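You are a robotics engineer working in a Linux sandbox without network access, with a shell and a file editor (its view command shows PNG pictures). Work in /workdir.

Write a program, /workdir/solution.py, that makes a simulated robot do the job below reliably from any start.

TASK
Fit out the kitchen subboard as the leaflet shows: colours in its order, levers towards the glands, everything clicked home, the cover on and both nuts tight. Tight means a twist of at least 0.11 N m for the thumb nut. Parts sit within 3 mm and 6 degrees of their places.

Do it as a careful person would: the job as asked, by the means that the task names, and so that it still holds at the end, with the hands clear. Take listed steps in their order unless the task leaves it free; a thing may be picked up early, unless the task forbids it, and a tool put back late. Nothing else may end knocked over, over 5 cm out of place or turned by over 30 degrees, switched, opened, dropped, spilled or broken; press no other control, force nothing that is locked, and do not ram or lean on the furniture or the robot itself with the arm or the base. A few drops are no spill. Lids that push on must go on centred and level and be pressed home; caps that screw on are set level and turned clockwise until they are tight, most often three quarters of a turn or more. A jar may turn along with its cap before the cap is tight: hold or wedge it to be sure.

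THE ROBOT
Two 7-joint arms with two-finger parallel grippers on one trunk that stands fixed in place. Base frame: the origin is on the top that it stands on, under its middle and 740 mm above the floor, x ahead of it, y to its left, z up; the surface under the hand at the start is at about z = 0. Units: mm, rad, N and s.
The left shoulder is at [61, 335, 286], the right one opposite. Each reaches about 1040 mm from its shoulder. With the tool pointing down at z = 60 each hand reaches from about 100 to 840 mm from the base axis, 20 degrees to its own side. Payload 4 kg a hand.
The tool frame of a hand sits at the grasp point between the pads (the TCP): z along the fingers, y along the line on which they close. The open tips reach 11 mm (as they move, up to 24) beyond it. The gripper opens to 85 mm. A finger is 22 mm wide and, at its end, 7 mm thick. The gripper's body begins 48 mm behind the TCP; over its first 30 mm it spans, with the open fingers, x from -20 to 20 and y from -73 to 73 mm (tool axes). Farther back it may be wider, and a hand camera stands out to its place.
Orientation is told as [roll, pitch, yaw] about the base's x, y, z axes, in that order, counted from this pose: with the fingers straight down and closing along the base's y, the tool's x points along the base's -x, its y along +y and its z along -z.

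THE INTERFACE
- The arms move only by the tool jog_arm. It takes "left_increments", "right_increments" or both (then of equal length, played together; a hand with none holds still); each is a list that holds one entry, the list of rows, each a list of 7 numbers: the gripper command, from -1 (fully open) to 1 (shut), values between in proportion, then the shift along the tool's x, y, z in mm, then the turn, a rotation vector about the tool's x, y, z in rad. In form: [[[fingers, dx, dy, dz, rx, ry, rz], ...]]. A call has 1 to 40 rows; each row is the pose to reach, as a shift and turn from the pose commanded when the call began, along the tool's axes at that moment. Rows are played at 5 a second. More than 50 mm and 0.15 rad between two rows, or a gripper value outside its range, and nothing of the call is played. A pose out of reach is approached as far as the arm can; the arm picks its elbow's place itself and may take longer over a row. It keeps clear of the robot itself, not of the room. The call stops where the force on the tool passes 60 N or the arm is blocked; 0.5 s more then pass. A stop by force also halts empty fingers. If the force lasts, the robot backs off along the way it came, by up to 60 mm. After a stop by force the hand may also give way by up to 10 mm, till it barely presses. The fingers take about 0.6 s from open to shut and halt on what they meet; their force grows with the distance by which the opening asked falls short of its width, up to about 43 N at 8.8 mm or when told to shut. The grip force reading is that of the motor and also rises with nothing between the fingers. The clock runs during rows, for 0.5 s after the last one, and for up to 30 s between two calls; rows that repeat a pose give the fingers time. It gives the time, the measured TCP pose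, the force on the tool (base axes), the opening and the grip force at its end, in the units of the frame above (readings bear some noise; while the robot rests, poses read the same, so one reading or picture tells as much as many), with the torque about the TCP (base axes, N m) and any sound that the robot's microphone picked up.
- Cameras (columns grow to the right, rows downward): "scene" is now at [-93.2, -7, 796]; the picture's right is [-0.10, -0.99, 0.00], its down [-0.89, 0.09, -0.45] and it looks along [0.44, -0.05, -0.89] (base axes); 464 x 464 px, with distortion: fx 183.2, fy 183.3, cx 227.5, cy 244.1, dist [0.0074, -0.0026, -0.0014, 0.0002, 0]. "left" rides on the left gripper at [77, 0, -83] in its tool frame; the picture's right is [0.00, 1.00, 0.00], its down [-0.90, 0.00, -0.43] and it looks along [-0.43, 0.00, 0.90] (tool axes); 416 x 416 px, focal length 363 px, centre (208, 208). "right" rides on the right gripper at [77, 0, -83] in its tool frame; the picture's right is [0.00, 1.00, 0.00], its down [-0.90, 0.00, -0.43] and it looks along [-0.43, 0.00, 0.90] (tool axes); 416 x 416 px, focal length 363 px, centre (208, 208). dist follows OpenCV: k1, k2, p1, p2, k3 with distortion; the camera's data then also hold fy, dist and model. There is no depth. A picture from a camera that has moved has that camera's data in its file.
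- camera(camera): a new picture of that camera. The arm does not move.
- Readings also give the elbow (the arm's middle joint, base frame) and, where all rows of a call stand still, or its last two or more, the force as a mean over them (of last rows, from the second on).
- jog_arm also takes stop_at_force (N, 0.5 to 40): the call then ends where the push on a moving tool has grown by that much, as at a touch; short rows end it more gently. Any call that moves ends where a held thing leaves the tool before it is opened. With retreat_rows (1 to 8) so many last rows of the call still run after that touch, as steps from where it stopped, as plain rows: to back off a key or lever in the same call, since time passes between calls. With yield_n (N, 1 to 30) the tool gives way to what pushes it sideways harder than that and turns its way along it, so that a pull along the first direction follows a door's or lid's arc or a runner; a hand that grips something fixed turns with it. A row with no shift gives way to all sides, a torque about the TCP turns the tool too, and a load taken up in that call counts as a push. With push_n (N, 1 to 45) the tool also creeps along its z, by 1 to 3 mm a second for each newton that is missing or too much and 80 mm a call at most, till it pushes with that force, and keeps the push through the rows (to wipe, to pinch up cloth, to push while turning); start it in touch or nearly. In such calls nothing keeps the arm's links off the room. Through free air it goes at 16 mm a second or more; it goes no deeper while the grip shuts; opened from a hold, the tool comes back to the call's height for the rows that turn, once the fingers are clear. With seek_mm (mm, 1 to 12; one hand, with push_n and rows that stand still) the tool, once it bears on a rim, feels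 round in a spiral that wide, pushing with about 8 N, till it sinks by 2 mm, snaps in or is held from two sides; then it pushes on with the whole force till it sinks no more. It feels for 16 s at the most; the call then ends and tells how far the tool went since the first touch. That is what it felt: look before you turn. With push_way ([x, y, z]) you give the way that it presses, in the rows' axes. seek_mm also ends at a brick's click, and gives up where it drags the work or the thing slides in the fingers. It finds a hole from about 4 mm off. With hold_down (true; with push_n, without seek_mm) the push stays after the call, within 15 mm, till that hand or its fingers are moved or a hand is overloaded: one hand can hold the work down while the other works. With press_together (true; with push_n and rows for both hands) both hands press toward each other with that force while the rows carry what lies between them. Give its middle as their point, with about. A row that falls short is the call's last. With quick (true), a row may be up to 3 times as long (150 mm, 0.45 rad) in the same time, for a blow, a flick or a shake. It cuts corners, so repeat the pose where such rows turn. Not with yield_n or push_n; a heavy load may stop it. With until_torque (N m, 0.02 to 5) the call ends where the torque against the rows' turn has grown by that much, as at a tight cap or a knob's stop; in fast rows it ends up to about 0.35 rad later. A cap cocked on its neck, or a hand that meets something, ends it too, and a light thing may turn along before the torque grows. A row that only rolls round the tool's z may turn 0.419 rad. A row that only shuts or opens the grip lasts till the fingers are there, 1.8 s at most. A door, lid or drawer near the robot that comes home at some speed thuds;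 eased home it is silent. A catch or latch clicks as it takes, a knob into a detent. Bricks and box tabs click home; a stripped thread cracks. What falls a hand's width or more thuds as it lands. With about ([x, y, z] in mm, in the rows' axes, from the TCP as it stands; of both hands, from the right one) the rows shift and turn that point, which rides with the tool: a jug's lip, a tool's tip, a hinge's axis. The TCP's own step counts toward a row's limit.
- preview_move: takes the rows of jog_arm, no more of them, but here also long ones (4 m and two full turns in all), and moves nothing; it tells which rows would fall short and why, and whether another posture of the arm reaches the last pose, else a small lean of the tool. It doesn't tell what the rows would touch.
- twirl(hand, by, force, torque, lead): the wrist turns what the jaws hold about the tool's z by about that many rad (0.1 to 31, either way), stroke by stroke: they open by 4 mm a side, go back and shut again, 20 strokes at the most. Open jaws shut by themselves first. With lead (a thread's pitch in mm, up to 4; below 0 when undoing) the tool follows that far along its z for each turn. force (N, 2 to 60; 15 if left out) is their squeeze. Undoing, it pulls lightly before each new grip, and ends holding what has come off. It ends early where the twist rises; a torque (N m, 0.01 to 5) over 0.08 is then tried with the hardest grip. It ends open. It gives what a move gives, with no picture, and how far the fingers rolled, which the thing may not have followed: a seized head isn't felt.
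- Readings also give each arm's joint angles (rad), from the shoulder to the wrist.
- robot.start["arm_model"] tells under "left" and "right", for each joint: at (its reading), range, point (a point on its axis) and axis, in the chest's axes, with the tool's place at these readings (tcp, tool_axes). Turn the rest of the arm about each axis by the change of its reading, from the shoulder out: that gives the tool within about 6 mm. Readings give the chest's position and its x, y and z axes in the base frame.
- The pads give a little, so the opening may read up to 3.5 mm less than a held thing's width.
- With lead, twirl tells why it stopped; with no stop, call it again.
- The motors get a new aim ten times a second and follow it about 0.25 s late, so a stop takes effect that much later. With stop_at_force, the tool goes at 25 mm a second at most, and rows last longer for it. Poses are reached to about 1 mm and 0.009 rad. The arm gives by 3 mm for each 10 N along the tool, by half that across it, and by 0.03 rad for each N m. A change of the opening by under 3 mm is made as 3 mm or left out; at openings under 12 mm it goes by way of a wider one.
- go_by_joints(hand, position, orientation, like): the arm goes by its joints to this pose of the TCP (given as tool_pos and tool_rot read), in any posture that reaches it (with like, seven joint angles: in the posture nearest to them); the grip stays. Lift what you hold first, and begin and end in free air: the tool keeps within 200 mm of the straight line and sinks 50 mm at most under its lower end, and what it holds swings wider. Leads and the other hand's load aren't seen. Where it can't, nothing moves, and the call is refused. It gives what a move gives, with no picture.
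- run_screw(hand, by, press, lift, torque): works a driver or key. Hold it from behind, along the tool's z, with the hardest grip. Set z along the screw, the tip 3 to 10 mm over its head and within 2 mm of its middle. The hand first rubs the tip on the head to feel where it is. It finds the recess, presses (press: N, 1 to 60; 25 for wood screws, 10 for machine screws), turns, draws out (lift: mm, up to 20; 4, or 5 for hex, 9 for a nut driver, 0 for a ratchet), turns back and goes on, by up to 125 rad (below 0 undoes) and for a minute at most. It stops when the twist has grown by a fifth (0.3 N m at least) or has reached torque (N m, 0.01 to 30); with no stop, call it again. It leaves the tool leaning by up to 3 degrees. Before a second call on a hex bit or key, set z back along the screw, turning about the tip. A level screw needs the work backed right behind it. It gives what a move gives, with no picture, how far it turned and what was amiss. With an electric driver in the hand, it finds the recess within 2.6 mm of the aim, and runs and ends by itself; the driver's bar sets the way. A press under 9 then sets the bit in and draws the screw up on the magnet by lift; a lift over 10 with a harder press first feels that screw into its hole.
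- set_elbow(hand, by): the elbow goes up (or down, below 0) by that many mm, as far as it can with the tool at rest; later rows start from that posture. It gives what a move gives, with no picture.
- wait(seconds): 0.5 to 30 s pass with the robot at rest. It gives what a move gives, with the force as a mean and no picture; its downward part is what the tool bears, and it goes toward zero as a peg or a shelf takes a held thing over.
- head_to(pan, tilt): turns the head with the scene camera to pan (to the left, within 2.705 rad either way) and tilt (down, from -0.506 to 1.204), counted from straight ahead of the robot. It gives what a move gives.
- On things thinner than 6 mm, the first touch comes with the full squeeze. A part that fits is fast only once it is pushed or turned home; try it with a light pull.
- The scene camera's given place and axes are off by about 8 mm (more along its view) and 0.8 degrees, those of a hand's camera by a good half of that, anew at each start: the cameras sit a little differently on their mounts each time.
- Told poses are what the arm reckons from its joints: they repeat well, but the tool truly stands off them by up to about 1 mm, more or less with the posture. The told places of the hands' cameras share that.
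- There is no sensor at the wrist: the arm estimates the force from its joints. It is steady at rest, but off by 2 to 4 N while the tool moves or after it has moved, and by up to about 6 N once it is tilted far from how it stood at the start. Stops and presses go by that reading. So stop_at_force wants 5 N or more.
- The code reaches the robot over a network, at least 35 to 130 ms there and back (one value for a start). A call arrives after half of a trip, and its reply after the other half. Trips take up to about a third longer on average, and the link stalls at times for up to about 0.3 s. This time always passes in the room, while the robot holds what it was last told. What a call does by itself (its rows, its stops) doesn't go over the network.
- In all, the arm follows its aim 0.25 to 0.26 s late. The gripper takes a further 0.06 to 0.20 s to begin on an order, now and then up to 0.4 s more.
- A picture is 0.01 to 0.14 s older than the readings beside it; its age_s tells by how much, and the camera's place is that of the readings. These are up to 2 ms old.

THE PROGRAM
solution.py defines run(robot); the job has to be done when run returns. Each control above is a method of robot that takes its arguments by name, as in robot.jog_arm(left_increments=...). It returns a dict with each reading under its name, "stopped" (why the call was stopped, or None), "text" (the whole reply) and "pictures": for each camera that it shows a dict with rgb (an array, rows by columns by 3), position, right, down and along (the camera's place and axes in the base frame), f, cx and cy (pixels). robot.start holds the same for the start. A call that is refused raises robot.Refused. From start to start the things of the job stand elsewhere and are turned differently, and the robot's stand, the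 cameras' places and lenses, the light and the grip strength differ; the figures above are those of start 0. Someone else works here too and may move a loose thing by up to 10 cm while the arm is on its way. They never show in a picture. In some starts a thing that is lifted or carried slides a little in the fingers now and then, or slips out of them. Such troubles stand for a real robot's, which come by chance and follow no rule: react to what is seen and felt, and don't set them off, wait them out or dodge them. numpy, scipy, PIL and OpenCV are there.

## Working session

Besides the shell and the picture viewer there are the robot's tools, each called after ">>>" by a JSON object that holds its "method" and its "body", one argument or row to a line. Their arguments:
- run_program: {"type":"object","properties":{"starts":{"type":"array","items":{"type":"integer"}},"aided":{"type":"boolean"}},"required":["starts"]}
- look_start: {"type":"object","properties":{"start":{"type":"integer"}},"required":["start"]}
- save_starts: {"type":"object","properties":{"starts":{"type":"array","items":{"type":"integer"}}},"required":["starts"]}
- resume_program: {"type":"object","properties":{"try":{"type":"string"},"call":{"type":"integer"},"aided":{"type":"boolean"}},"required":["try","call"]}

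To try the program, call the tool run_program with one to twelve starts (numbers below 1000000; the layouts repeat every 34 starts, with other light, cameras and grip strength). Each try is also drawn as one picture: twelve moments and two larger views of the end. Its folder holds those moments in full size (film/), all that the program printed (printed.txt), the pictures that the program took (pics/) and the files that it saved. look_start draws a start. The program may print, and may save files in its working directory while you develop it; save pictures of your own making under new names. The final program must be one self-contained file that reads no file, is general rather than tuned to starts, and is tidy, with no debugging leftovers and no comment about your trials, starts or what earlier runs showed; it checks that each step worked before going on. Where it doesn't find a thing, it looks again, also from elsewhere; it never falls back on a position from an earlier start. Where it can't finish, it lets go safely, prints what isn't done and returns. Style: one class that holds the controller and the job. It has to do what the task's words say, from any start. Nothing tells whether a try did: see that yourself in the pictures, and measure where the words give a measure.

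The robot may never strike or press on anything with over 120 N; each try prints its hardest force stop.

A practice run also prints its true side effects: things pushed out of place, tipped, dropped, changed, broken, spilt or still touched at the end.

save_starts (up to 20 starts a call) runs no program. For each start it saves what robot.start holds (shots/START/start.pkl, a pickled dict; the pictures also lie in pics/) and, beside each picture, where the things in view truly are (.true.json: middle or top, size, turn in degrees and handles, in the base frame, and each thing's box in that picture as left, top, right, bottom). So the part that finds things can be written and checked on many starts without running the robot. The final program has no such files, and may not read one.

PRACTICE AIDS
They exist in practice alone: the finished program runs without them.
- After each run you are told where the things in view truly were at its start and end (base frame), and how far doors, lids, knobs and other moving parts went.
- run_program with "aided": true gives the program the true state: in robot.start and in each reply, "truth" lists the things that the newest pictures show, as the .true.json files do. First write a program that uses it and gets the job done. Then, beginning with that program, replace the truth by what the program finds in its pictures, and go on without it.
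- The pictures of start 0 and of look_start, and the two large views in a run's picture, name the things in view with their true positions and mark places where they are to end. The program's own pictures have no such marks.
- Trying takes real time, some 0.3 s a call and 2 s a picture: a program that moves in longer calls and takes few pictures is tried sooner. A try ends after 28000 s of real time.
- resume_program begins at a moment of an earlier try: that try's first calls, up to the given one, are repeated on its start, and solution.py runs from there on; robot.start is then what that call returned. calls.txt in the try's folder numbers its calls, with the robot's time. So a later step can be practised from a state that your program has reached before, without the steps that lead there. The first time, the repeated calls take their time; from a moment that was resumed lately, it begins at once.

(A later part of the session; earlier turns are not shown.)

>>> {"method": "run_program", "body": {
  "starts": [417],
  "aided": true
}}

```text
start 417: the program ran to its end; ended at 159 s after 51 calls; force stops 0; side effects: none; picture: runs/035_start417/film.png
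truly, at the start (base frame, mm): cable gland middle [435.0, -472.0, 10.0], turned -74.0 degrees; board cover middle [259.0, -718.0, 23.0], turned -140.0 degrees; red main switch middle [391.0, 160.0, 18.0], turned 53.0 degrees; black safety module middle [678.0, -11.0, 18.0], turned 87.0 degrees; green breaker middle [391.0, 14.0, 38.0], turned -78.0 degrees; green breaker middle [212.0, -46.0, 38.0], turned -97.0 degrees; blue breaker middle [345.0, -102.0, 38.0], turned -78.0 degrees; blue breaker middle [194.0, 52.0, 38.0], turned -96.0 degrees; blue breaker middle [368.0, -57.0, 38.0], turned -86.0 degrees; orange breaker middle [142.0, -150.0, 38.0], turned -88.0 degrees; yellow breaker middle [432.0, 65.0, 38.0], turned -97.0 degrees; yellow breaker middle [202.0, -3.0, 38.0], turned -92.0 degrees; end bracket middle [447.0, -197.0, 5.0], turned -18.0 degrees; blue neutral bar middle [533.0, -58.0, 7.0], turned -162.0 degrees; green earth bar middle [99.0, 78.0, 7.0], turned 149.0 degrees; thumb nut middle [147.0, -352.0, 8.0], turned -34.0 degrees
truly, at the end (base frame, mm): cable gland middle [214.0, -462.0, 10.0], turned 90.0 degrees; cable gland middle [191.0, -285.0, 10.0], turned -41.0 degrees; board cover middle [259.0, -718.0, 23.0], turned -140.0 degrees; red main switch middle [391.0, 160.0, 18.0], turned 53.0 degrees; black safety module middle [678.0, -11.0, 18.0], turned 87.0 degrees; green breaker middle [391.0, 14.0, 38.0], turned -78.0 degrees; green breaker middle [212.0, -46.0, 38.0], turned -97.0 degrees; blue breaker middle [345.0, -102.0, 38.0], turned -78.0 degrees; blue breaker middle [194.0, 52.0, 38.0], turned -96.0 degrees; blue breaker middle [368.0, -57.0, 38.0], turned -86.0 degrees; orange breaker middle [142.0, -150.0, 38.0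], turned -88.0 degrees; yellow breaker middle [432.0, 65.0, 38.0], turned -97.0 degrees; yellow breaker middle [202.0, -3.0, 38.0], turned -92.0 degrees; end bracket middle [447.0, -197.0, 5.0], turned -18.0 degrees; blue neutral bar middle [533.0, -58.0, 7.0], turned -162.0 degrees; green earth bar middle [99.0, 78.0, 7.0], turned 149.0 degrees
left 20 troubles 0 calls 51 pictures 19 real 203 cpu 80
```

```bash
cd /workdir; cat build.sh; sed -n 560,640p runs/034_start417/calls.txt | cut -c1-170
```

```text
#!/bin/bash
# usage: build.sh [until_step] [resume_state] [patch]
cd /workdir; cat dev/src/*.py dev/tail.py > solution.py
printf 'UNTIL = %s\nRESUME = "%s"\nPATCH = """%s"""\n' "${1:-0}" "${2:+/workdir/$2}" "$3" >> solution.py
python3 -c "import ast;ast.parse(open('/workdir/solution.py').read())"
560 1211.9 s jog_arm
561 1212.8 s jog_arm
562 1214.0 s jog_arm
563 1215.4 s jog_arm
564 1216.8 s jog_arm
565 1216.8 s camera
566 1220.4 s go_by_joints
567 1223.2 s go_by_joints
568 1223.2 s camera
569 1226.4 s jog_arm
570 1229.6 s jog_arm
571 1231.5 s jog_arm
572 1231.5 s camera
573 1233.7 s jog_arm
574 1235.4 s go_by_joints
575 1237.0 s wait
576 1238.6 s jog_arm
577 1240.6 s go_by_joints
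578 1240.6 s camera
579 1245.1 s go_by_joints
580 1245.1 s camera
581 1252.6 s go_by_joints
582 1252.7 s camera
583 1261.4 s go_by_joints
584 1261.4 s camera
585 1263.8 s go_by_joints
586 1263.8 s camera
587 1274.2 s go_by_joints
588 1274.2 s camera
589 1279.2 s go_by_joints
590 1279.2 s camera
591 1286.5 s go_by_joints
592 1286.6 s camera
593 1319.6 s go_by_joints
594 1319.6 s camera
595 1325.6 s go_by_joints
596 1325.7 s camera
597 1331.1 s go_by_joints
598 1331.1 s camera
599 1336.8 s go_by_joints
600 1339.7 s go_by_joints
601 1342.6 s go_by_joints
602 1342.7 s camera
603 1346.3 s go_by_joints
604 1346.4 s camera
605 1352.6 s go_by_joints
606 1352.7 s camera
607 1357.0 s go_by_joints
608 1357.1 s camera
609 1362.2 s go_by_joints
610 1362.2 s camera
611 1372.3 s go_by_joints
612 1372.4 s camera
613 1377.8 s go_by_joints
614 1377.9 s camera
615 1384.0 s go_by_joints
616 1384.0 s camera
617 1417.0 s go_by_joints
618 1417.0 s camera
619 1423.4 s go_by_joints
620 1423.5 s camera
621 1428.3 s go_by_joints
622 1428.3 s camera
623 1433.3 s go_by_joints
624 1433.4 s camera
625 1441.0 s go_by_joints
626 1441.1 s camera
627 1445.4 s go_by_joints
628 1445.4 s camera
629 1449.1 s go_by_joints
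630 1452.2 s go_by_joints
631 1452.2 s camera
632 1458.7 s go_by_joints
633 1458.8 s camera
634 1462.5 s go_by_joints
635 1462.6 s camera
636 1467.7 s go_by_joints
637 1467.8 s camera
638 1474.5 s go_by_joints
639 1474.5 s camera
640 1507.7 s go_by_joints
```

```bash
cd /workdir; wc -l dev/src/*.py; cat dev/src/50_job.py
```

```text
   207 dev/src/00_head.py
   129 dev/src/10_shapes.py
   105 dev/src/20_robot.py
   110 dev/src/30_vision.py
   235 dev/src/35_edges.py
   327 dev/src/40_parts.py
   124 dev/src/42_strays.py
   147 dev/src/45_grasps.py
  1022 dev/src/50_job.py
  2406 total
# ------------------------------------------------------------------------------------------- job

MOST_VIEWS = 20
NUT_TORQUE = 0.3
# A camera that overexposes more than this share of the table is dazzled, and the other one is preferred.
MOST_GLARE = 0.45
# What ends an attempt: a check that fails, or a reckoning that has nothing to go on.
TROUBLES = (RuntimeError, ValueError, IndexError)


def require(condition, trouble):
    """Ends the attempt at hand unless something holds."""
    if not condition:
        raise RuntimeError(trouble)


def name_of(thing):
    return COLOUR_NAMES[thing.tint] + thing.shape.name


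def bodies_of(things):
    return [placed(thing.pose, thing.shape.body) for thing in things]


def is_sure(thing):
    return thing.inspected or thing.score > 0.42


class Fitter:
    """The controller and the job."""

    def __init__(self, robot):
        self.robot = robot
        self.reading = dict(robot.start)
        chest = pose(self.reading["chest position"])
        chest[:3, :3] = np.transpose(self.reading["chest axes"])
        self.arms = [Record(hand=hand, chain=chain_of(self.reading["arm_model"][hand], chest), aim=self.tool(hand),
                            mount=None, opening=WIDEST_OPENING, held=None, exit=[], parked=False, setbacks=[])
                     for hand in SHOULDERS]
        self.enclosure = self.leaflet = self.cells = self.unseen = self.outlooks = None
        self.steps = leaflet_steps()
        self.seated, self.loose, self.glimpses, self.last_seen, self.last_slip = [], [], [], [], []
        self.empty_places, self.spots_tried, self.click_heights = [], [], []
        self.catches, self.random = 0, np.random.default_rng(0)

    # ---- readings and short moves

    def call(self, control, **arguments):
        try:
            reply = getattr(self.robot, control)(**arguments)
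        except self.robot.Refused as refusal:
            raise RuntimeError(f"the robot refused {control}") from refusal
        self.reading.update(reply)
        sounds = reply.get("heard") or ""
        self.catches += sounds.count("snap") - sounds.count("pop")
        return reply

    def tool(self, hand):
        """The measured pose of a hand."""
        tool = pose(self.reading[hand + "_tool_pos"])
        tool[:3, :3] = Rotation.from_euler("xyz", self.reading[hand + "_tool_rot"]).as_matrix()
        return tool @ TOOL_DOWN

    def width(self, arm):
        """The measured opening of a hand."""
        return min(self.reading[arm.hand + "_gripper_width"], WIDEST_OPENING)

    def check_load(self, arm):
        """Ends the attempt if what a hand held has slipped out or toppled in the fingers."""
        if not (held := arm.held):
            return
        if self.reading["stopped"] if held.rough else self.width(arm) < held.width - 5:
            self.call("wait", seconds=1)  # the fingers may still be shutting
        if self.width(arm) < 4:
            self.last_slip = [self.tool(arm.hand)[:3, 3]]
            self.last_seen += self.last_slip
            arm.held = None
            raise RuntimeError(f"the {name_of(held)} slipped out")
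        if not held.rough and self.width(arm) < held.width - 5:
            held.rough = True
            raise RuntimeError(f"the {name_of(held)} has toppled in the fingers")

    def follow(self, arm, poses, rest=1, **options):
        """Moves a hand straight through poses. Returns whether it got to the last one without a stop."""
        rows = [row for leg in zip([arm.aim] + poses, poses) for row in between(*leg, 30)] + poses[-1:] * rest
        steps = [inverse(arm.aim) @ row for row in rows[:40]]
        grip = 1 - 2 * arm.opening / WIDEST_OPENING
        increments = [[grip, *step[:3, 3].tolist(), *turn_of(step).tolist()] for step in steps]
        stopped = self.call("jog_arm", **{arm.hand + "_increments": [increments]}, **options)["stopped"]
        arm.aim, arm.parked = self.tool(arm.hand), False
        distance, angle = apart(poses[-1], arm.aim)
        if not stopped and distance < 1.8 and angle < 0.016:
            error = inverse(poses[-1]) @ arm.aim
            arm.aim = poses[-1] @ pose(0.3 * error[:3, 3], 0.3 * turn_of(error))
        self.check_load(arm)
        return not stopped and distance < 4 and angle < 0.04

    def set_opening(self, arm, opening):
        if opening != arm.opening:
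            arm.opening = min(opening, WIDEST_OPENING)
            self.follow(arm, [arm.aim])

    def creep(self, arm, poses):
        """Moves a hand through poses near other things, and ends the attempt where it is held up."""
        arrived = self.follow(arm, poses, stop_at_force=10)
        if not arrived and math.dist(arm.aim[:3, 3], poses[-1][:3, 3]) > 3:
            arm.setbacks.append(poses[-1])
            raise RuntimeError("the hand was held up on its way")

    def withdraw(self, arm):
        """Takes a hand back up from among the things on the table."""
        higher = [tool for tool in arm.exit if tool[2, 3] > arm.aim[2, 3] + 1]
        if higher:
            self.follow(arm, higher)
        arm.exit = []

    def settle(self, arm, frame):
        """Brings what a hand holds to a pose as exactly as the arm can."""
        goal, corners = frame @ inverse(arm.held.pose), arm.held.shape.outline
        for _ in range(2):
            arm.aim = self.tool(arm.hand)
            errors = moved(arm.aim @ arm.held.pose, corners) - moved(frame, corners)
            if abs(errors[:, :2]).max() < 0.6:
                return
            self.follow(arm, [goal], stop_at_force=10)

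    def new_clicks(self):
        """How many more catches were heard to shut than the seated parts have."""
        return self.catches - sum(part.step.force == CLICK_FORCE for part in self.seated)

    def press(self, arm, step, seat):
        """Presses a load down, harder and harder as long as it stands in line. Returns whether it went home."""
        highest = step.early + (np.median(self.click_heights) if self.click_heights else 1)
        for force in [*range(15, step.force, 10), step.force]:
            self.follow(arm, [arm.aim], rest=8, push_n=force, push_way=(-arm.aim[2, :3]).tolist())
            in_line = self.height_over(arm, seat) < highest
            if self.new_clicks() > 0 or not in_line:
                break
            if force == CLICK_FORCE:
                self.follow(arm, [pose(-depth * Z) @ arm.aim for depth in (1, 2, 3)], rest=4)
        for _ in range(4):
            left = self.reading[arm.hand + "_wrist_force"][2]
            if left > 6:
                self.follow(arm, [pose(0.27 * left * Z) @ arm.aim])
        if self.new_clicks() > 0:
            self.click_heights.append(self.height_over(arm, seat))
        return self.new_clicks() > 0 if step.force == CLICK_FORCE else in_line

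    # ---- the room

    def body(self, things):
        """The robot's trunk, the enclosure with what is in it, the leaflet and some loose things."""
        return joined([TRUNK] + bodies_of([self.enclosure, self.leaflet] + self.seated + things))

    def others(self, thing):
        return [other for other in self.loose if other is not thing]

    def scene(self, loose, slack=0.0, rough=False):
        """All that a hand must keep clear of, grown by margins, with points along its edges.

        For a rough move the margins are smaller, and the load may brush all but the robot.
        """
        slack += 0.5 * rough
        things = [(thing, 1.2 - slack) for thing in [self.enclosure] + self.seated]
        things += [(self.leaflet, (1.5 if rough else 8) - slack)] + [(thing, 3 - slack) for thing in loose]
        bodies = [grown(placed(thing.pose, thing.shape.body), margin) for thing, margin in things]
        bodies += [grown(TRUNK, 7 - slack), grown(TABLE_TOP, 1 - slack), grown(placed(self.enclosure.pose, WALLS), 20)]
        return Record(body=joined(bodies), bare=TRUNK if rough else self.body(loose), rail=self.enclosure.pose[:3, 0],
                      around={arm.hand: self.around(arm) for arm in self.arms},
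                      points=np.vstack([moved(thing.pose, thing.shape.outline) for thing, _ in things]),
                      margins=np.concatenate([np.full(len(thing.shape.outline), margin) for thing, margin in things]))

    def arm_now(self, arm, whole=True):
        """An arm as it stands, with its whole hand or only the fingers."""
        hand = hand_model(round(self.width(arm)))
        return arm_body(arm.hand, self.reading[arm.hand + "_elbow"], self.tool(arm.hand),
                        hand.body if whole else hand.fingers)

    def around(self, arm):
        """What stands in an arm's way high over the table: the tall things, and the other arm where it waits."""
        other = next(other for other in self.arms if other is not arm)
        home = self.home(other)
        elbow = postures(other.hand, home[None])[2][-1, 0]
        return Record(tall=self.tall_things(), rival=arm_body(other.hand, elbow, home, hand_model(85).body))

    def home(self, arm):
        """Where a hand waits: folded away to its own side, as far as the walls allow."""
        goals = [drawn_in(arm.hand, MIRROR[arm.hand] * angle, radius=280 if angle > 0.8 else 210)
                 for angle in np.radians(np.arange(-25, 96, 10))]
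        walls = placed(self.enclosure.pose, WALLS)
        room = [gaps(walls, moved(goal, hand_model(85).sparse)).min() > 20 for goal in goals[1:]]
        return goals[(room + [False]).index(False)]

    def tall_things(self):
        things = [self.leaflet] + [thing for thing in self.loose if thing.stray]
        return joined([TRUNK, placed(self.enclosure.pose, WALLS)] + bodies_of(things))

    def on_free_table(self, points):
        """Which points lie over the table, beside the enclosure, its lugs and the leaflet."""
        x, y, _ = moved(inverse(self.enclosure.pose), points).T
        across, back, _ = moved(inverse(self.leaflet.pose), points).T
        inside = (TABLE_X[0] < x) & (x < TABLE_X[1]) & (TABLE_Y[0] < y) & (y < TABLE_Y[1] - 10)
        beside = (abs(x) > np.where(abs(abs(y) - 60) < 14, 159, 140)) | (abs(y) > 90)
        return inside & beside & ((abs(across) > 210) | (back < 0) | (back > 193))

    # ---- long moves

    def leeway(self, arm, angles, world):
        """How much room an arm and its load have to spare at some joint angles."""
        shoulder, elbow, wrist, tool = limbs(arm.chain, angles)
        points = hand_model(round(arm.held.width if arm.held else arm.opening)).sparse
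        if arm.held:
            points = np.vstack([points, moved(arm.held.pose, arm.held.shape.outline)])
        points = moved(tool, points)
        upper_arm, forearm = np.linspace(shoulder, elbow, 10), np.linspace(elbow, wrist, 8)
        to_own_arm = np.linalg.norm(points[::4, None] - upper_arm[:7], axis=2).min()
        to_links = gaps(world, np.vstack([upper_arm[5:], forearm]), 90).min()
        return min(points[:, 2].min() - TRAVEL_HEIGHT, gaps(world, points).min() - 15, to_links - 58, to_own_arm - 75)

    def waypoints(self, arm, goal, start, end, extra):
        """Postures that may help an arm from one to another: raised, drawn in, and some taken at random."""
        tools = [pose(lift * Z) @ tool for tool in (arm.aim, goal) for lift in (50, 120, 220)]
        for share, lift in itertools.product((1 / 3, 1 / 2, 2 / 3), (5, 30)):
            tool = limbs(arm.chain, start + share * (end - start))[3]
            tools.append(pose((arm.aim + share * (goal - arm.aim) - tool)[2, 3] * Z + lift * Z) @ tool)
        ends = [bearing_of(arm.hand, tool) for tool in (arm.aim, goal)]
        for bearing, yaw in ends + [np.mean(ends, 0)]:
            tools += [drawn_in(arm.hand, bearing, yaw + turn, *place) for turn in (-1.5, 0, 1.5, 3)
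                      for place in ((190, 300), (290, 340), (330, 170), (480, 200), (430, 380))]
        for share in self.random.uniform(-0.4, 1.4, extra).clip(0, 1):
            change = self.random.normal((0, -0.25, 0, 0, 0, 0, 0), (0.25, 0.25, 0, 0.3, 0.3, 0.3, 0.3))
            tools.append(limbs(arm.chain, start + share * (end - start) + change)[3])
        angles, ease, _ = postures(arm.hand, np.array(tools))
        return angles[ease > 0]

    def route(self, arm, goal, extra=0):
        """Joint angles that lead an arm to a pose, with nothing in the way from each to the next."""
        world = joined([self.tall_things()] + [self.arm_now(other) for other in self.arms if other is not arm])
        start, end = np.array(self.reading[arm.hand + "_joint angles"]), postures(arm.hand, goal[None])[0][0]
        least = min(self.leeway(arm, start, world), self.leeway(arm, end, world), 0) - 3
        nodes = np.array([start, end] + [row for row in self.waypoints(arm, goal, start, end, extra)
                                         if self.leeway(arm, row, world) > least])
        changes = abs(nodes[:, None] - nodes)
        levels = np.array([limbs(arm.chain, row)[3][2, 3] for row in nodes]) * bool(arm.held)
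        costs = changes.max(2) + 0.15 * changes.sum(2) + 0.3 + abs(levels[:, None] - levels) / 150

        @lru_cache(None)
        def is_clear(first, second):
            rows = np.linspace(nodes[first], nodes[second], math.ceil(changes[first, second].max() / 0.06) + 1)
            return all(self.leeway(arm, row, world) > least for row in rows)

        while (onward := dijkstra(costs, indices=1, return_predecessors=True)[1])[0] >= 0:
            path = [0]
            while path[-1] != 1:
                path.append(onward[path[-1]])
            blocked = next((leg for leg in zip(path, path[1:]) if not is_clear(*leg)), None)
            if not blocked:
                return nodes[path]
            costs[blocked] = costs[blocked[::-1]] = np.inf
        if not extra:
            return self.route(arm, goal, 120)
        arm.setbacks.append(goal)
        raise RuntimeError("no clear way for the arm was found")

    def reach(self, arm, angles, tool=None, splits=3):
        """Moves an arm to some joint angles; in halves if the robot won't go there in one sweep."""
        tool = limbs(arm.chain, angles)[3] if tool is None else tool
        orientation = Rotation.from_matrix((tool @ TOOL_DOWN)[:3, :3]).as_euler("xyz")
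        try:
            self.call("go_by_joints", hand=arm.hand, position=tool[:3, 3].tolist(),
                      orientation=orientation.tolist(), like=angles.tolist())
        except RuntimeError:
            half_way = (angles + self.reading[arm.hand + "_joint angles"]) / 2
            return splits and self.reach(arm, half_way, None, splits - 1) and self.reach(arm, angles, tool, splits - 1)
        arm.aim, arm.parked = self.tool(arm.hand), False
        self.check_load(arm)
        distance, angle = apart(tool, arm.aim)
< truncated lines 288-739 >
                goals = (frames[some, None] @ turns).reshape(-1, 4, 4)
                if len(goals) and (move := self.transfer(scene, model, thing, arms, grasps, goals,
                                                         np.repeat(costs[some], len(turns)))):
                    return move
        return None

    def dumping(self, model, frame, thing, arms, grasps):
        """The best move that lowers a thing to the open table just as it hangs, to lie as it will."""
        scene = self.scene(self.others(thing), rough=True)
        spots, costs = self.open_spots(model, thing, self.others(thing))
        free = (k for k in np.argsort(grasps.costs)
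                if not (thing and is_cramped(scene, frame @ grasps.poses[k], grasps.widths[k] + 7.5)))
        grasps, best = some_of(grasps, list(itertools.islice(free, 400))), np.argsort(costs)[:10]
        rests = [pose(10 * Z, k * math.tau / 8 * Z) @ resting(model, frame[2, :3]) for k in range(8)]
        goals = np.array([pose(spot) @ rest for spot in spots[best] for rest in rests])
        if len(goals) and (move := self.transfer(scene, model, thing, arms, grasps, goals, np.repeat(costs[best], 8))):
            move.rough = True
            return move
        return None

    def freeing(self, thing, step, depth=2):
        """A move that takes a thing into the open, or else one that takes away what hinders that."""
        model, grasps = thing.shape, GRASPS[thing.shape.name]
        if move := self.staging(model, thing, self.arms, grasps, step):
            return move
        if depth and (move := self.staging(model, thing, self.arms, grasps, loose=[])):
            for other in self.others(thing):
                if not access(move.arm.hand, self.scene([other]), model, thing.pose, move.grasp, move.width):
                    if clearing := self.freeing(other, None, depth - 1):
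                        return clearing
        return None if model is COVER else self.dumping(model, thing.pose, thing, self.arms, rough_grasps(thing))

    def plan(self, step):
        """The next move for a step: to the seat if there is one, else one that prepares for that."""
        things = [thing for thing in self.loose if thing.stray]
        if not things:
            things = self.candidates(step)[:sum(name_of(other) == name_of(step) for other in self.steps)]
            moves = (self.seating(step, thing, self.arms, self.others(thing)) for thing in things)
            if move := min(filter(None, moves), key=lambda move: move.cost, default=None):
                return move
            if not self.seating(step, None, self.arms, self.loose):
                things = sorted(self.loose, key=lambda thing: self.to_seat(step, thing))[:2]
        for thing in things:
            if move := self.freeing(thing, step if thing.shape is step.shape else None):
                return move
        self.forget(things[0])
        raise RuntimeError(f"no way to take hold of the {name_of(things[0])} was found")

    # ---- handling

    def approach(self, move):
        """Brings a hand over a thing and looks at it once more. Returns the thing and the access to it."""
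        arm, known, hover = move.arm, move.thing, move.take.empty[-1]
        if known.stray:
            self.travel(arm, hover)
            return known, move.take
        viewer, outlook, camera = arm, hover, hover @ arm.mount
        ray = (middle_of(known) - camera[:3, 3]) / math.dist(middle_of(known), camera[:3, 3])
        if arm.lens.dazzled or ray[2] > -0.7 or ray @ camera[:3, 2] < 0.92:
            viewers = self.arms if arm.lens.dazzled else [arm]
            viewer, outlook = next(self.close_views(middle_of(known), self.others(known), viewers, 1), (arm, hover))
        self.set_opening(viewer, WIDEST_OPENING)
        self.travel(viewer, outlook)
        self.take_stock([self.picture(viewer)], known)
        matches = [(apart(thing.pose @ turn, known.pose), thing, thing.pose @ turn)
                   for thing in self.candidates(known) for turn in known.shape.symmetries]
        matches = [(angle, thing, frame) for (shift, angle), thing, frame in matches if shift < 20 and angle < 0.3]
        require(matches, f"the {name_of(known)} wasn't where it had been")
        _, thing, frame = min(matches, key=lambda match: match[0])
        scene = self.scene(self.others(thing), 0.7, move.rough)
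        if not (take := access(arm.hand, scene, thing.shape, frame, move.grasp, move.width)):
            arm.setbacks.append(move.take.tool)
            raise RuntimeError(f"the {name_of(thing)} couldn't be taken as planned")
        if outlook is not hover:
            self.travel(arm, take.empty[-1])
        return thing, take

    def pick(self, move):
        """Takes hold of a thing and lifts it."""
        arm, (thing, take) = move.arm, self.approach(move)
        self.set_opening(arm, take.opening)
        arm.exit = take.empty
        try:
            self.creep(arm, take.empty[::-1])
            error = inverse(take.tool) @ self.tool(arm.hand)
            self.set_opening(arm, 0)
            require(self.width(arm) > 5 if move.rough else -4.5 < self.width(arm) - move.width < 2.5,
                    f"the fingers missed the {name_of(thing)}")
        except RuntimeError:
            self.set_opening(arm, take.opening)
            self.forget(thing)
            self.empty_places.append(middle_of(thing))
            arm.setbacks.append(take.tool)
            raise
        grasp = move.grasp @ pose(error[:3, 3] * (1, 0, 1), turn_of(error) * Y)
        arm.held = Record(shape=thing.shape, tint=thing.tint, width=move.width, pose=inverse(grasp), looks=None,
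                          rough=move.rough or thing.stray)
        self.loose, arm.exit = self.others(thing), take.loaded
        if not arm.held.rough:
            self.measure(arm)
        self.withdraw(arm)

    def release(self, arm, put):
        """Lets go of a thing and takes the hand away, at first straight back from where it really is."""
        arm.held, arm.exit = None, put.empty
        self.set_opening(arm, put.opening)
        arm.exit = [arm.aim @ inverse(put.tool) @ put.empty[1], put.empty[-1]]
        self.withdraw(arm)

    def lower(self, arm, frame, beyond):
        """Lowers a load towards a pose till it touches. Returns how far over that pose it then is."""
        self.follow(arm, [pose(-beyond * Z) @ frame @ inverse(arm.held.pose)], stop_at_force=7)
        return self.height_over(arm, frame)

    def height_over(self, arm, frame):
        return (self.tool(arm.hand) @ arm.held.pose - frame)[2, 3]

    def put_down(self, move):
        """Sets what a hand holds down on the table. What it holds only roughly has to be looked for there."""
        arm, held, put, frame = move.arm, move.arm.held, move.put, move.put.frame
        self.spots_tried.append(frame[:3, 3])
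        self.travel(arm, put.loaded[-1])
        if not held.rough:
            self.measure(arm)
            scene, grasp = self.scene(self.loose, 1), inverse(held.pose)
            ways = (access(arm.hand, scene, held.shape, pose(lift * Z) @ frame, grasp, held.width)
                    for lift in (0, 1.5, 3))
            require(put := next(filter(None, ways), None), f"the {name_of(held)} has slid in the fingers")
        arm.exit = put.loaded
        self.creep(arm, put.loaded[::-1])
        if self.lower(arm, frame, 25 if held.rough else 10) > 4 and not held.rough:
            arm.setbacks.append(put.tool)
            held.rough = True
            raise RuntimeError("something is in the way on the table")
        if held.rough:
            self.last_seen.append(frame[:3, 3])
        else:
            self.loose.append(as_lying(held, pose(-RELEASE_HEIGHT * Z) @ frame))
        self.release(arm, put)

    def line_up(self, arm, step, frame):
        """Measures a load and the enclosure from where the hand is. Returns the access to the seat."""
        view, held = self.measure(arm), arm.held
        enclosure = self.enclosure_in(view, [Record(shape=held.shape, pose=view.tool @ held.pose)])
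        put = access(arm.hand, self.scene(self.loose, 1), held.shape, frame, inverse(held.pose), held.width, step)
        require(put, f"the {name_of(held)} has slid in the fingers")
        return put, enclosure @ inverse(self.enclosure.pose) @ frame

    def enter(self, move, offset):
        """Lines a load up just over its seat, some way off it, and takes it home. Returns the access if it went."""
        arm, step = move.arm, move.step
        put, seat = self.line_up(arm, step, move.put.frame)
        shift = self.enclosure.pose[:3, :3] @ (min(step.aside, 0.4) + offset[0], offset[1], step.entry)
        arm.exit = [pose(step.entry * Z) @ put.tool] + put.loaded[1:]
        self.settle(arm, pose(shift) @ seat)
        self.lower(arm, pose(shift * (1, 1, 0)) @ seat, 2)
        if self.press(arm, step, seat):
            return put
        self.follow(arm, [pose((step.entry - self.height_over(arm, seat)) * Z) @ arm.aim])
        return None

    def insert(self, move):
        """Takes what a hand holds to its seat and home."""
        arm, step, held = move.arm, move.step, move.arm.held
        self.travel(arm, move.put.loaded[-1])
        put, seat = self.line_up(arm, step, move.put.frame)
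        arm.exit = put.loaded[1:]
        entry = pose(step.aside * self.enclosure.pose[:3, 0] + step.entry * Z) @ seat @ inverse(held.pose)
        self.creep(arm, [pose((arm.aim - entry)[2, 3] * Z) @ entry, entry])
        tries = (self.enter(move, offset) for offset in ((0, 0), (0, 0), (0.8, 1), (0.8, -1), (-1, 0), (1.6, 0)))
        put = next(filter(None, tries), None)
        held.rough = not put
        require(put, f"the {name_of(step)} didn't go in")
        done = step.shape is not NUT or self.tighten(arm, put.tool)
        self.release(arm, put)
        part = Record(shape=step.shape, tint=step.tint, pose=move.put.frame, step=step)
        self.set_opening(arm, WIDEST_OPENING)
        if not (done and self.verified(part, [self.picture(arm)])):
            self.last_seen.append(middle_of(part))
            raise RuntimeError(f"the {name_of(step)} isn't in its place")
        self.seated.append(part)
        self.steps.pop(0)

    def verified(self, part, views):
        """Whether some views, or else closer ones from other sides, show a part in its seat."""
        world = joined(bodies_of([self.enclosure] + [other for other in self.seated if other is not part]))
        for view in itertools.chain(views, self.look_round(middle_of(part), self.loose, 4)):
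            prepare(view, self.enclosure.pose)
            if sits_right([view], part, world):
                return True
        return False

    def tighten(self, arm, tool):
        """Turns a nut down on its stud, with the hand as high as at a pose. Returns whether it proved tight."""
        arm.held = None
        for _ in range(9):
            reply = self.call("twirl", hand=arm.hand, by=31, force=15, torque=NUT_TORQUE, lead=1.0)
            arm.aim, arm.opening = self.tool(arm.hand), self.width(arm)
            if self.width(arm) < 20:
                break
            if "twist" in (reply["stopped"] or "") and reply["fingers rolled"] < 1:
                return True
            self.follow(arm, [pose((tool - arm.aim)[2, 3] * Z) @ arm.aim], stop_at_force=10)
        return False

    def let_go(self, arm):
        """Lowers a load till it touches whatever is under it, and lets go."""
        start, opening = arm.aim, arm.held.width + 8
        self.last_seen.append(start[:3, 3])
        arm.held = None
        self.follow(arm, [pose(-start[2, 3] * Z) @ start], stop_at_force=7)
        self.set_opening(arm, opening)
        self.follow(arm, [start])

    def recover(self):
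        """Gets the hands back up and empty after an attempt has failed."""
        for arm in self.arms:
            for _ in range(4):
                try:
                    self.withdraw(arm)
                    if held := arm.held:
                        grasp = only(inverse(held.pose), held.width)
                        step = self.steps[0] if self.steps[0].shape is held.shape else None
                        move = (self.staging(held.shape, None, [arm], grasp, step)
                                or self.dumping(held.shape, arm.aim @ held.pose, None, [arm], grasp))
                        require(move, "no room to set a part down was found")
                        held.rough |= move.rough
                        self.put_down(move)
                except TROUBLES as trouble:
                    self.note(trouble)
            if arm.held:
                self.let_go(arm)

    # ---- the job

    def recheck(self, parts):
        """Looks at seated parts again, and takes up anew the steps of those that have come out."""
        views = list(self.look_round(np.mean([middle_of(part) for part in parts], 0), self.loose, 1))
        for part in parts[::-1]:
            if not self.verified(part, views):
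                self.seated = [other for other in self.seated if other is not part]
                self.steps.insert(0, part.step)
                self.last_seen.append(middle_of(part))

    def attempt(self, step):
        """Makes one move for a step."""
        move = self.plan(step)
        self.pick(move)
        self.catches -= self.new_clicks()
        if move.step:
            self.insert(move)
        else:
            self.put_down(move)

    def fit(self, step):
        """Works at a step till it is done."""
        searches, self.spots_tried = 0, []
        for _ in range(20):
            try:
                if self.last_seen or any(other is step for other in self.missing()):
                    self.search()
                searches += not self.candidates(step)
                require(self.candidates(step), f"no {name_of(step)} was found")
                self.attempt(step)
            except TROUBLES as trouble:
                self.note(trouble)
                self.recover()
            if not self.steps or self.steps[0] is not step:
                return
            require(searches < 2, f"no {name_of(step)} was found")
        raise RuntimeError(f"the {name_of(step)} couldn't be fitted")

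    def note(self, trouble):
        print(f"Trying again: {trouble}.")

    def run(self):
        try:
            self.survey()
            while self.steps:
                if self.new_clicks() < 0 and self.steps[0].shape is not NUT:
                    self.recheck(self.seated[-3:])
                if self.steps[0].shape is COVER:
                    self.recheck([part for part in self.seated if part.shape is GLAND])
                self.fit(self.steps[0])
        except TROUBLES as trouble:
            print(f"Stopped: {trouble}. Not done: {', '.join(map(name_of, self.steps))}.")
        for arm in self.arms if self.enclosure else ():
            with suppress(*TROUBLES):
                self.park(arm)


def run(robot):
    Fitter(robot).run()
```

```bash
cd /workdir; sed -n 286,520p dev/src/50_job.py
```

```text
        if not (all(self.reach(arm, angles) for angles in stations[:-1]) and self.reach(arm, stations[-1], goal)):
            arm.setbacks.append(goal)
            raise RuntimeError("the arm didn't get where it should")

    def travel(self, arm, goal):
        """Takes a hand to a pose, with the other arm out of the way."""
        for other in self.arms:
            if other is not arm:
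                self.park(other)
        self.swing(arm, goal)

    def park(self, arm):
        if not arm.parked:
            self.swing(arm, self.home(arm))
            arm.parked = True

    def seconds_to(self, arm, angles):
        """About how long an arm takes to get to each of some postures."""
        changes = abs(angles - self.reading[arm.hand + "_joint angles"]).max(1)
        return 6 + changes / 0.35 + 15 * arm.parked

    # ---- looking

    def picture(self, arm):
        """A view from a hand's camera."""
        view = view_of(self.call("camera", camera=arm.hand)["pictures"][arm.hand])
        view.tool = self.tool(arm.hand)
        if arm.mount is None:
            arm.mount = inverse(view.tool) @ view.camera
            arm.lens = Record(focal=view.focal, centre=view.centre, size=view.size)
        view.camera, view.lens = view.tool @ arm.mount, arm.lens
        view.colours = np.float32(view.rgb) @ OPPONENTS.T
        arms = [self.arm_now(other, whole=other is not arm) for other in self.arms]
        view.robot = depth_map(view, joined([TRUNK] + arms), 3)
        return view

    def viewpoints(self, arm, points, distances, slants, turns):
        """Tool poses from which a hand's camera has one of some points in the middle of its picture."""
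        tools, around = [], self.around(arm)
        for point, distance, slant, turn in itertools.product(points, distances, slants, range(turns)):
            tool = turned(Z, turn * math.tau / turns) @ turned(Y, 0.4445 - slant) @ TOOL_DOWN
            camera = tool @ NOMINAL_MOUNT
            tools.append(pose(point - distance * camera[:3, 2] - camera[:3, 3]) @ tool)
        tools = np.array(tools)
        tools = tools[(postures(arm.hand, tools)[1] > 10) & roomy(arm.hand, tools, around)]
        hands = ((tool, moved(tool, hand_model(85).sparse)) for tool in tools)
        return [tool for tool, hand in hands if hand[:, 2].min() > HOVER_HEIGHT and gaps(around.tall, hand).min() > 25]

    def look_from(self, arm, tool):
        """A view from a tool pose; None if the arm can't get there."""
        try:
            self.set_opening(arm, WIDEST_OPENING)
            self.travel(arm, tool)
        except RuntimeError:
            return None
        return self.picture(arm)

    def find_enclosure(self):
        """Finds the enclosure and the leaflet with the head camera."""
        view = view_of(self.call("camera", camera="scene")["pictures"]["scene"])
        found = spot_enclosure(view)
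        choices = [(*spot_leaflet(view, way), way) for way in (found, found @ turned(Z, math.pi))]
        _, leaflet, enclosure = max(choices, key=lambda choice: choice[0])
        self.enclosure, self.leaflet = Record(shape=ENCLOSURE, pose=enclosure), Record(shape=LEAFLET, pose=leaflet)

    def calibrate(self, arm):
        """Finds a hand camera's true mount, its colour cast and the enclosure's pose from views that differ much."""
        middle = moved(self.enclosure.pose, 20 * Z)
        tools = np.array(self.viewpoints(arm, [middle], (270, 370), (-0.25, 0, 0.25, 0.45, 0.7), 16))
        cameras = tools @ NOMINAL_MOUNT
        tools = tools[cast(self.tall_things(), cameras[:, :3, 3], cameras[:, :3, 2], 25)[0] > 380]
        traits = np.c_[tools[:, :3, 0], 1.6 * tools[:, :3, 2], tools[:, 2, 3] / 200]
        chosen, views = [tools[:, 2, 2].argmin()], []
        for count in (7, 11, 16):
            while len(chosen) < count:
                chosen.append(np.linalg.norm(traits[:, None] - traits[chosen], axis=2).min(1).argmax())
            left = list(tools[chosen[len(views):]])
            while left:
                nearest = self.seconds_to(arm, postures(arm.hand, np.array(left))[0]).argmin()
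                views.append(self.look_from(arm, left.pop(nearest)))
            usable = [view for view in views if view]
            first = calibrated(usable, arm.mount, self.enclosure.pose)
            if second := first and calibrated(usable, *first):
                arm.mount, enclosure = second
                arm.lens.table_tone, glare = table_looks(usable, enclosure, self.body([]))
                arm.lens.dazzled = glare > MOST_GLARE
                if arm is not self.arms[0]:  # each arm has small errors of its own, so take the mean
                    enclosure = pose((self.enclosure.pose - enclosure)[:3, 3] / 2) @ enclosure
                self.enclosure.pose = enclosure
                return usable
        raise RuntimeError(f"the {arm.hand} camera didn't find the enclosure")

    def first_views(self):
        """Finds the enclosure with the head camera, turned elsewhere if need be, and then with the hands' cameras."""
        for arm in self.arms:
            goal = drawn_in(arm.hand, *bearing_of(arm.hand, arm.aim), height=380)
            self.follow(arm, [pose((380 - arm.aim[2, 3]) * Z) @ arm.aim, goal])
        for pan in (0.3, -0.3, 0):
            try:
                self.find_enclosure()
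                return [view for arm in self.arms for view in self.calibrate(arm)]
            except TROUBLES as trouble:
                self.note(trouble)
            for arm in self.arms:
                self.park(arm)
            self.call("head_to", pan=pan, tilt=1.05)
        raise RuntimeError("the enclosure wasn't found")

    def survey(self):
        """Finds the enclosure, the leaflet and the parts."""
        views = self.first_views()
        views = [view for view in views if not view.lens.dazzled] or views
        near = [view for view in views if in_sight(view, moved(self.leaflet.pose, LEAFLET.outline)).mean() > 0.12]
        if near:
            shifts, turns = np.arange(-24, 25, 2), np.radians(np.arange(-4, 4.1, 0.5))
            frame = best_nearby(near, LEAFLET, self.leaflet.pose, shifts, turns)
            self.leaflet.pose = fitted(near, LEAFLET, frame, (6, 4, 2))
        cells = moved(self.enclosure.pose, grid(np.arange(-660, 661, 40), np.arange(-380, 441, 40), [15]))
        self.cells = cells[self.on_free_table(cells)]
        self.unseen = np.ones(len(self.cells))
        self.outlooks = [self.outlooks_of(arm) for arm in self.arms]
        for count in range(len(views)):
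            self.take_stock(views[:count + 1])
        self.explore(40, views, [])

    def covered(self, view, world):
        """Which cells of the table a view shows well."""
        rays = view.camera[:3, 3] - self.cells
        steep = rays[:, 2] > 0.72 * np.linalg.norm(rays, axis=1)
        seen = steep & within(view, projected(view, self.cells), 25)
        seen[seen] = in_sight(view, self.cells[seen], world)
        return seen

    def outlooks_of(self, arm):
        """Poses from which a hand may look over the table, and the cells that each shows."""
        points = moved(self.enclosure.pose, grid(np.linspace(-560, 560, 9), np.linspace(-300, 340, 6), [0]))
        tools = np.array(self.viewpoints(arm, points, (330, 440), (0.05, 0.3, 0.55), 6))
        angles, world, cells = postures(arm.hand, tools)[0], grown(self.tall_things(), 6), []
        for tool, row in zip(tools, angles):
            shoulder, elbow, wrist, _ = limbs(arm.chain, row)
            own = [beam(shoulder, elbow, 60), beam(elbow, wrist, 55), placed(tool, hand_model(85).fingers)]
            view = Record(camera=tool @ arm.mount, robot=NO_ROBOT, **vars(arm.lens))
            cells.append(self.covered(view, joined([world] + own)))
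        return Record(arm=arm, tools=tools, angles=angles, cells=np.array(cells, np.float32))

    def take_stock(self, views, doubted=None):
        """Brings the map of loose things, and of what has been looked at, up to date with the last of some views.

        A thing that isn't found again stays, unless the bare table shows in its place or it lies where a
        doubted one did.
        """
        view, fixed = views[-1], self.body([])
        prepare(view, self.enclosure.pose)
        expected, kept = [], []
        for thing in self.loose:
            weak = not thing.stray and (doubted is not None and overlap(thing, doubted) or is_gone(view, thing, fixed))
            if weak or not thing.stray and in_sight(view, moved(thing.pose, thing.shape.outline), fixed).mean() > 0.7:
                expected.append((thing, weak))
            else:
                kept.append(thing)
        found, glimpses = sightings(views, self.body(kept), self.on_free_table, [thing for thing, _ in expected])
        for thing, weak in expected:
            again = [other for other in found if overlap(other, thing)]
            for other in again:
                if other.shape is thing.shape:
                    other.tint = other.tint or thing.tint
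                if other.template is thing.template:
                    other.score, other.inspected = max(other.score, thing.score), thing.inspected
            if not again and weak:
                self.last_seen.append(middle_of(thing))
            elif not again:
                kept.append(thing)
        self.loose = kept + found
        self.glimpses += [thing for thing in glimpses if thing.score > 0.2]
        self.unseen[self.covered(view, fixed)] *= 0.25

    def candidates(self, step):
        """The loose things that may serve for a step, the surest first."""
        things = [thing for thing in self.loose if thing.shape is step.shape and thing.tint == step.tint]
        return sorted(things, key=lambda thing: -thing.score)

    def missing(self):
        """The steps for which no part is known."""
        names = [name_of(step) for step in self.steps]
        known = [name_of(thing) for thing in self.loose if is_sure(thing)]
        return [step for k, step in enumerate(self.steps) if known.count(names[k]) < names[:k + 1].count(names[k])]

    def forget(self, thing):
        """Takes a thing off the map, so that it is looked for anew."""
        self.loose = self.others(thing)
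        self.last_seen.append(middle_of(thing))

    def leads(self, glimpses):
        """The things on the map, or among some glimpses, that may be missing parts; the likeliest first."""
        things = self.loose + [thing for thing in glimpses if not any(overlap(thing, other) for other in self.loose)]
        things = [thing for step in self.missing() for thing in things
                  if thing.shape is step.shape and not thing.inspected
                  and (thing.tint is None if step.tint != thing.tint else not is_sure(thing))]
        return sorted(things, key=lambda thing: -thing.score)

    def explore(self, most_views, views, places):
        """Looks over the table till all parts are known, first near some places. Adds to the views so far."""
        distances = np.linalg.norm(self.cells - self.enclosure.pose[:3, 3], axis=1)
        chances = 0.1 + np.exp(-(distances / 600) ** 4)
        for place in places:
            chances += 40 * np.exp(-(np.linalg.norm((self.cells - place)[:, :2], axis=1) / 110) ** 2)
        appeal = [np.full(len(outlook.tools), 0.1 if outlook.arm.lens.dazzled else 1.0) for outlook in self.outlooks]
        for count in range(most_views):
            if not self.missing():
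                break
            if leads := self.leads(self.glimpses if count % 3 == 2 else []):
                self.inspect(leads[0])
                continue
            merits = [weights * (outlook.cells @ (chances * self.unseen)) / self.seconds_to(outlook.arm, outlook.angles)
                      for outlook, weights in zip(self.outlooks, appeal)]
            side = int(np.argmax([merit.max() for merit in merits]))
            outlook, tool = self.outlooks[side], self.outlooks[side].tools[merits[side].argmax()]
            appeal[side] *= 1 - np.exp(-((outlook.tools - tool)[:, :3] ** 2 @ (2, 2, 2, 1e-4)).sum(1))
            if view := self.look_from(outlook.arm, tool):
                views[:] = views[-MOST_VIEWS:] + [view]
                self.take_stock(views)

    def close_views(self, middle, loose, arms, count, distances=(220, 290, 380)):
        """Arms and tool poses for looking at a point past some things, each from another side."""
        world = self.body(loose)
        choices = [(arm, tool) for arm in arms
                   for tool in self.viewpoints(arm, [middle], distances, (-0.2, 0.1, 0.3, 0.5, 0.7), 10)]
        cameras = np.array([tool @ arm.mount for arm, tool in choices]).reshape(-1, 4, 4)
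        ranges, rays = np.linalg.norm(cameras[:, :3, 3] - middle, axis=1), cameras[:, :3, 2]
        costs = np.array([self.seconds_to(arm, postures(arm.hand, tool[None])[0])[0] + 130 * arm.lens.dazzled
                          for arm, tool in choices])
        costs += ranges / 6 + 60 * rays[:, 2] + 200 * (cast(world, cameras[:, :3, 3], rays, 6)[0] < ranges - 20)
        for _ in choices[:count]:
            best = costs.argmin()
            costs += 50 * np.exp(-(np.linalg.norm(rays - rays[best], axis=1) / 0.35) ** 2)
```

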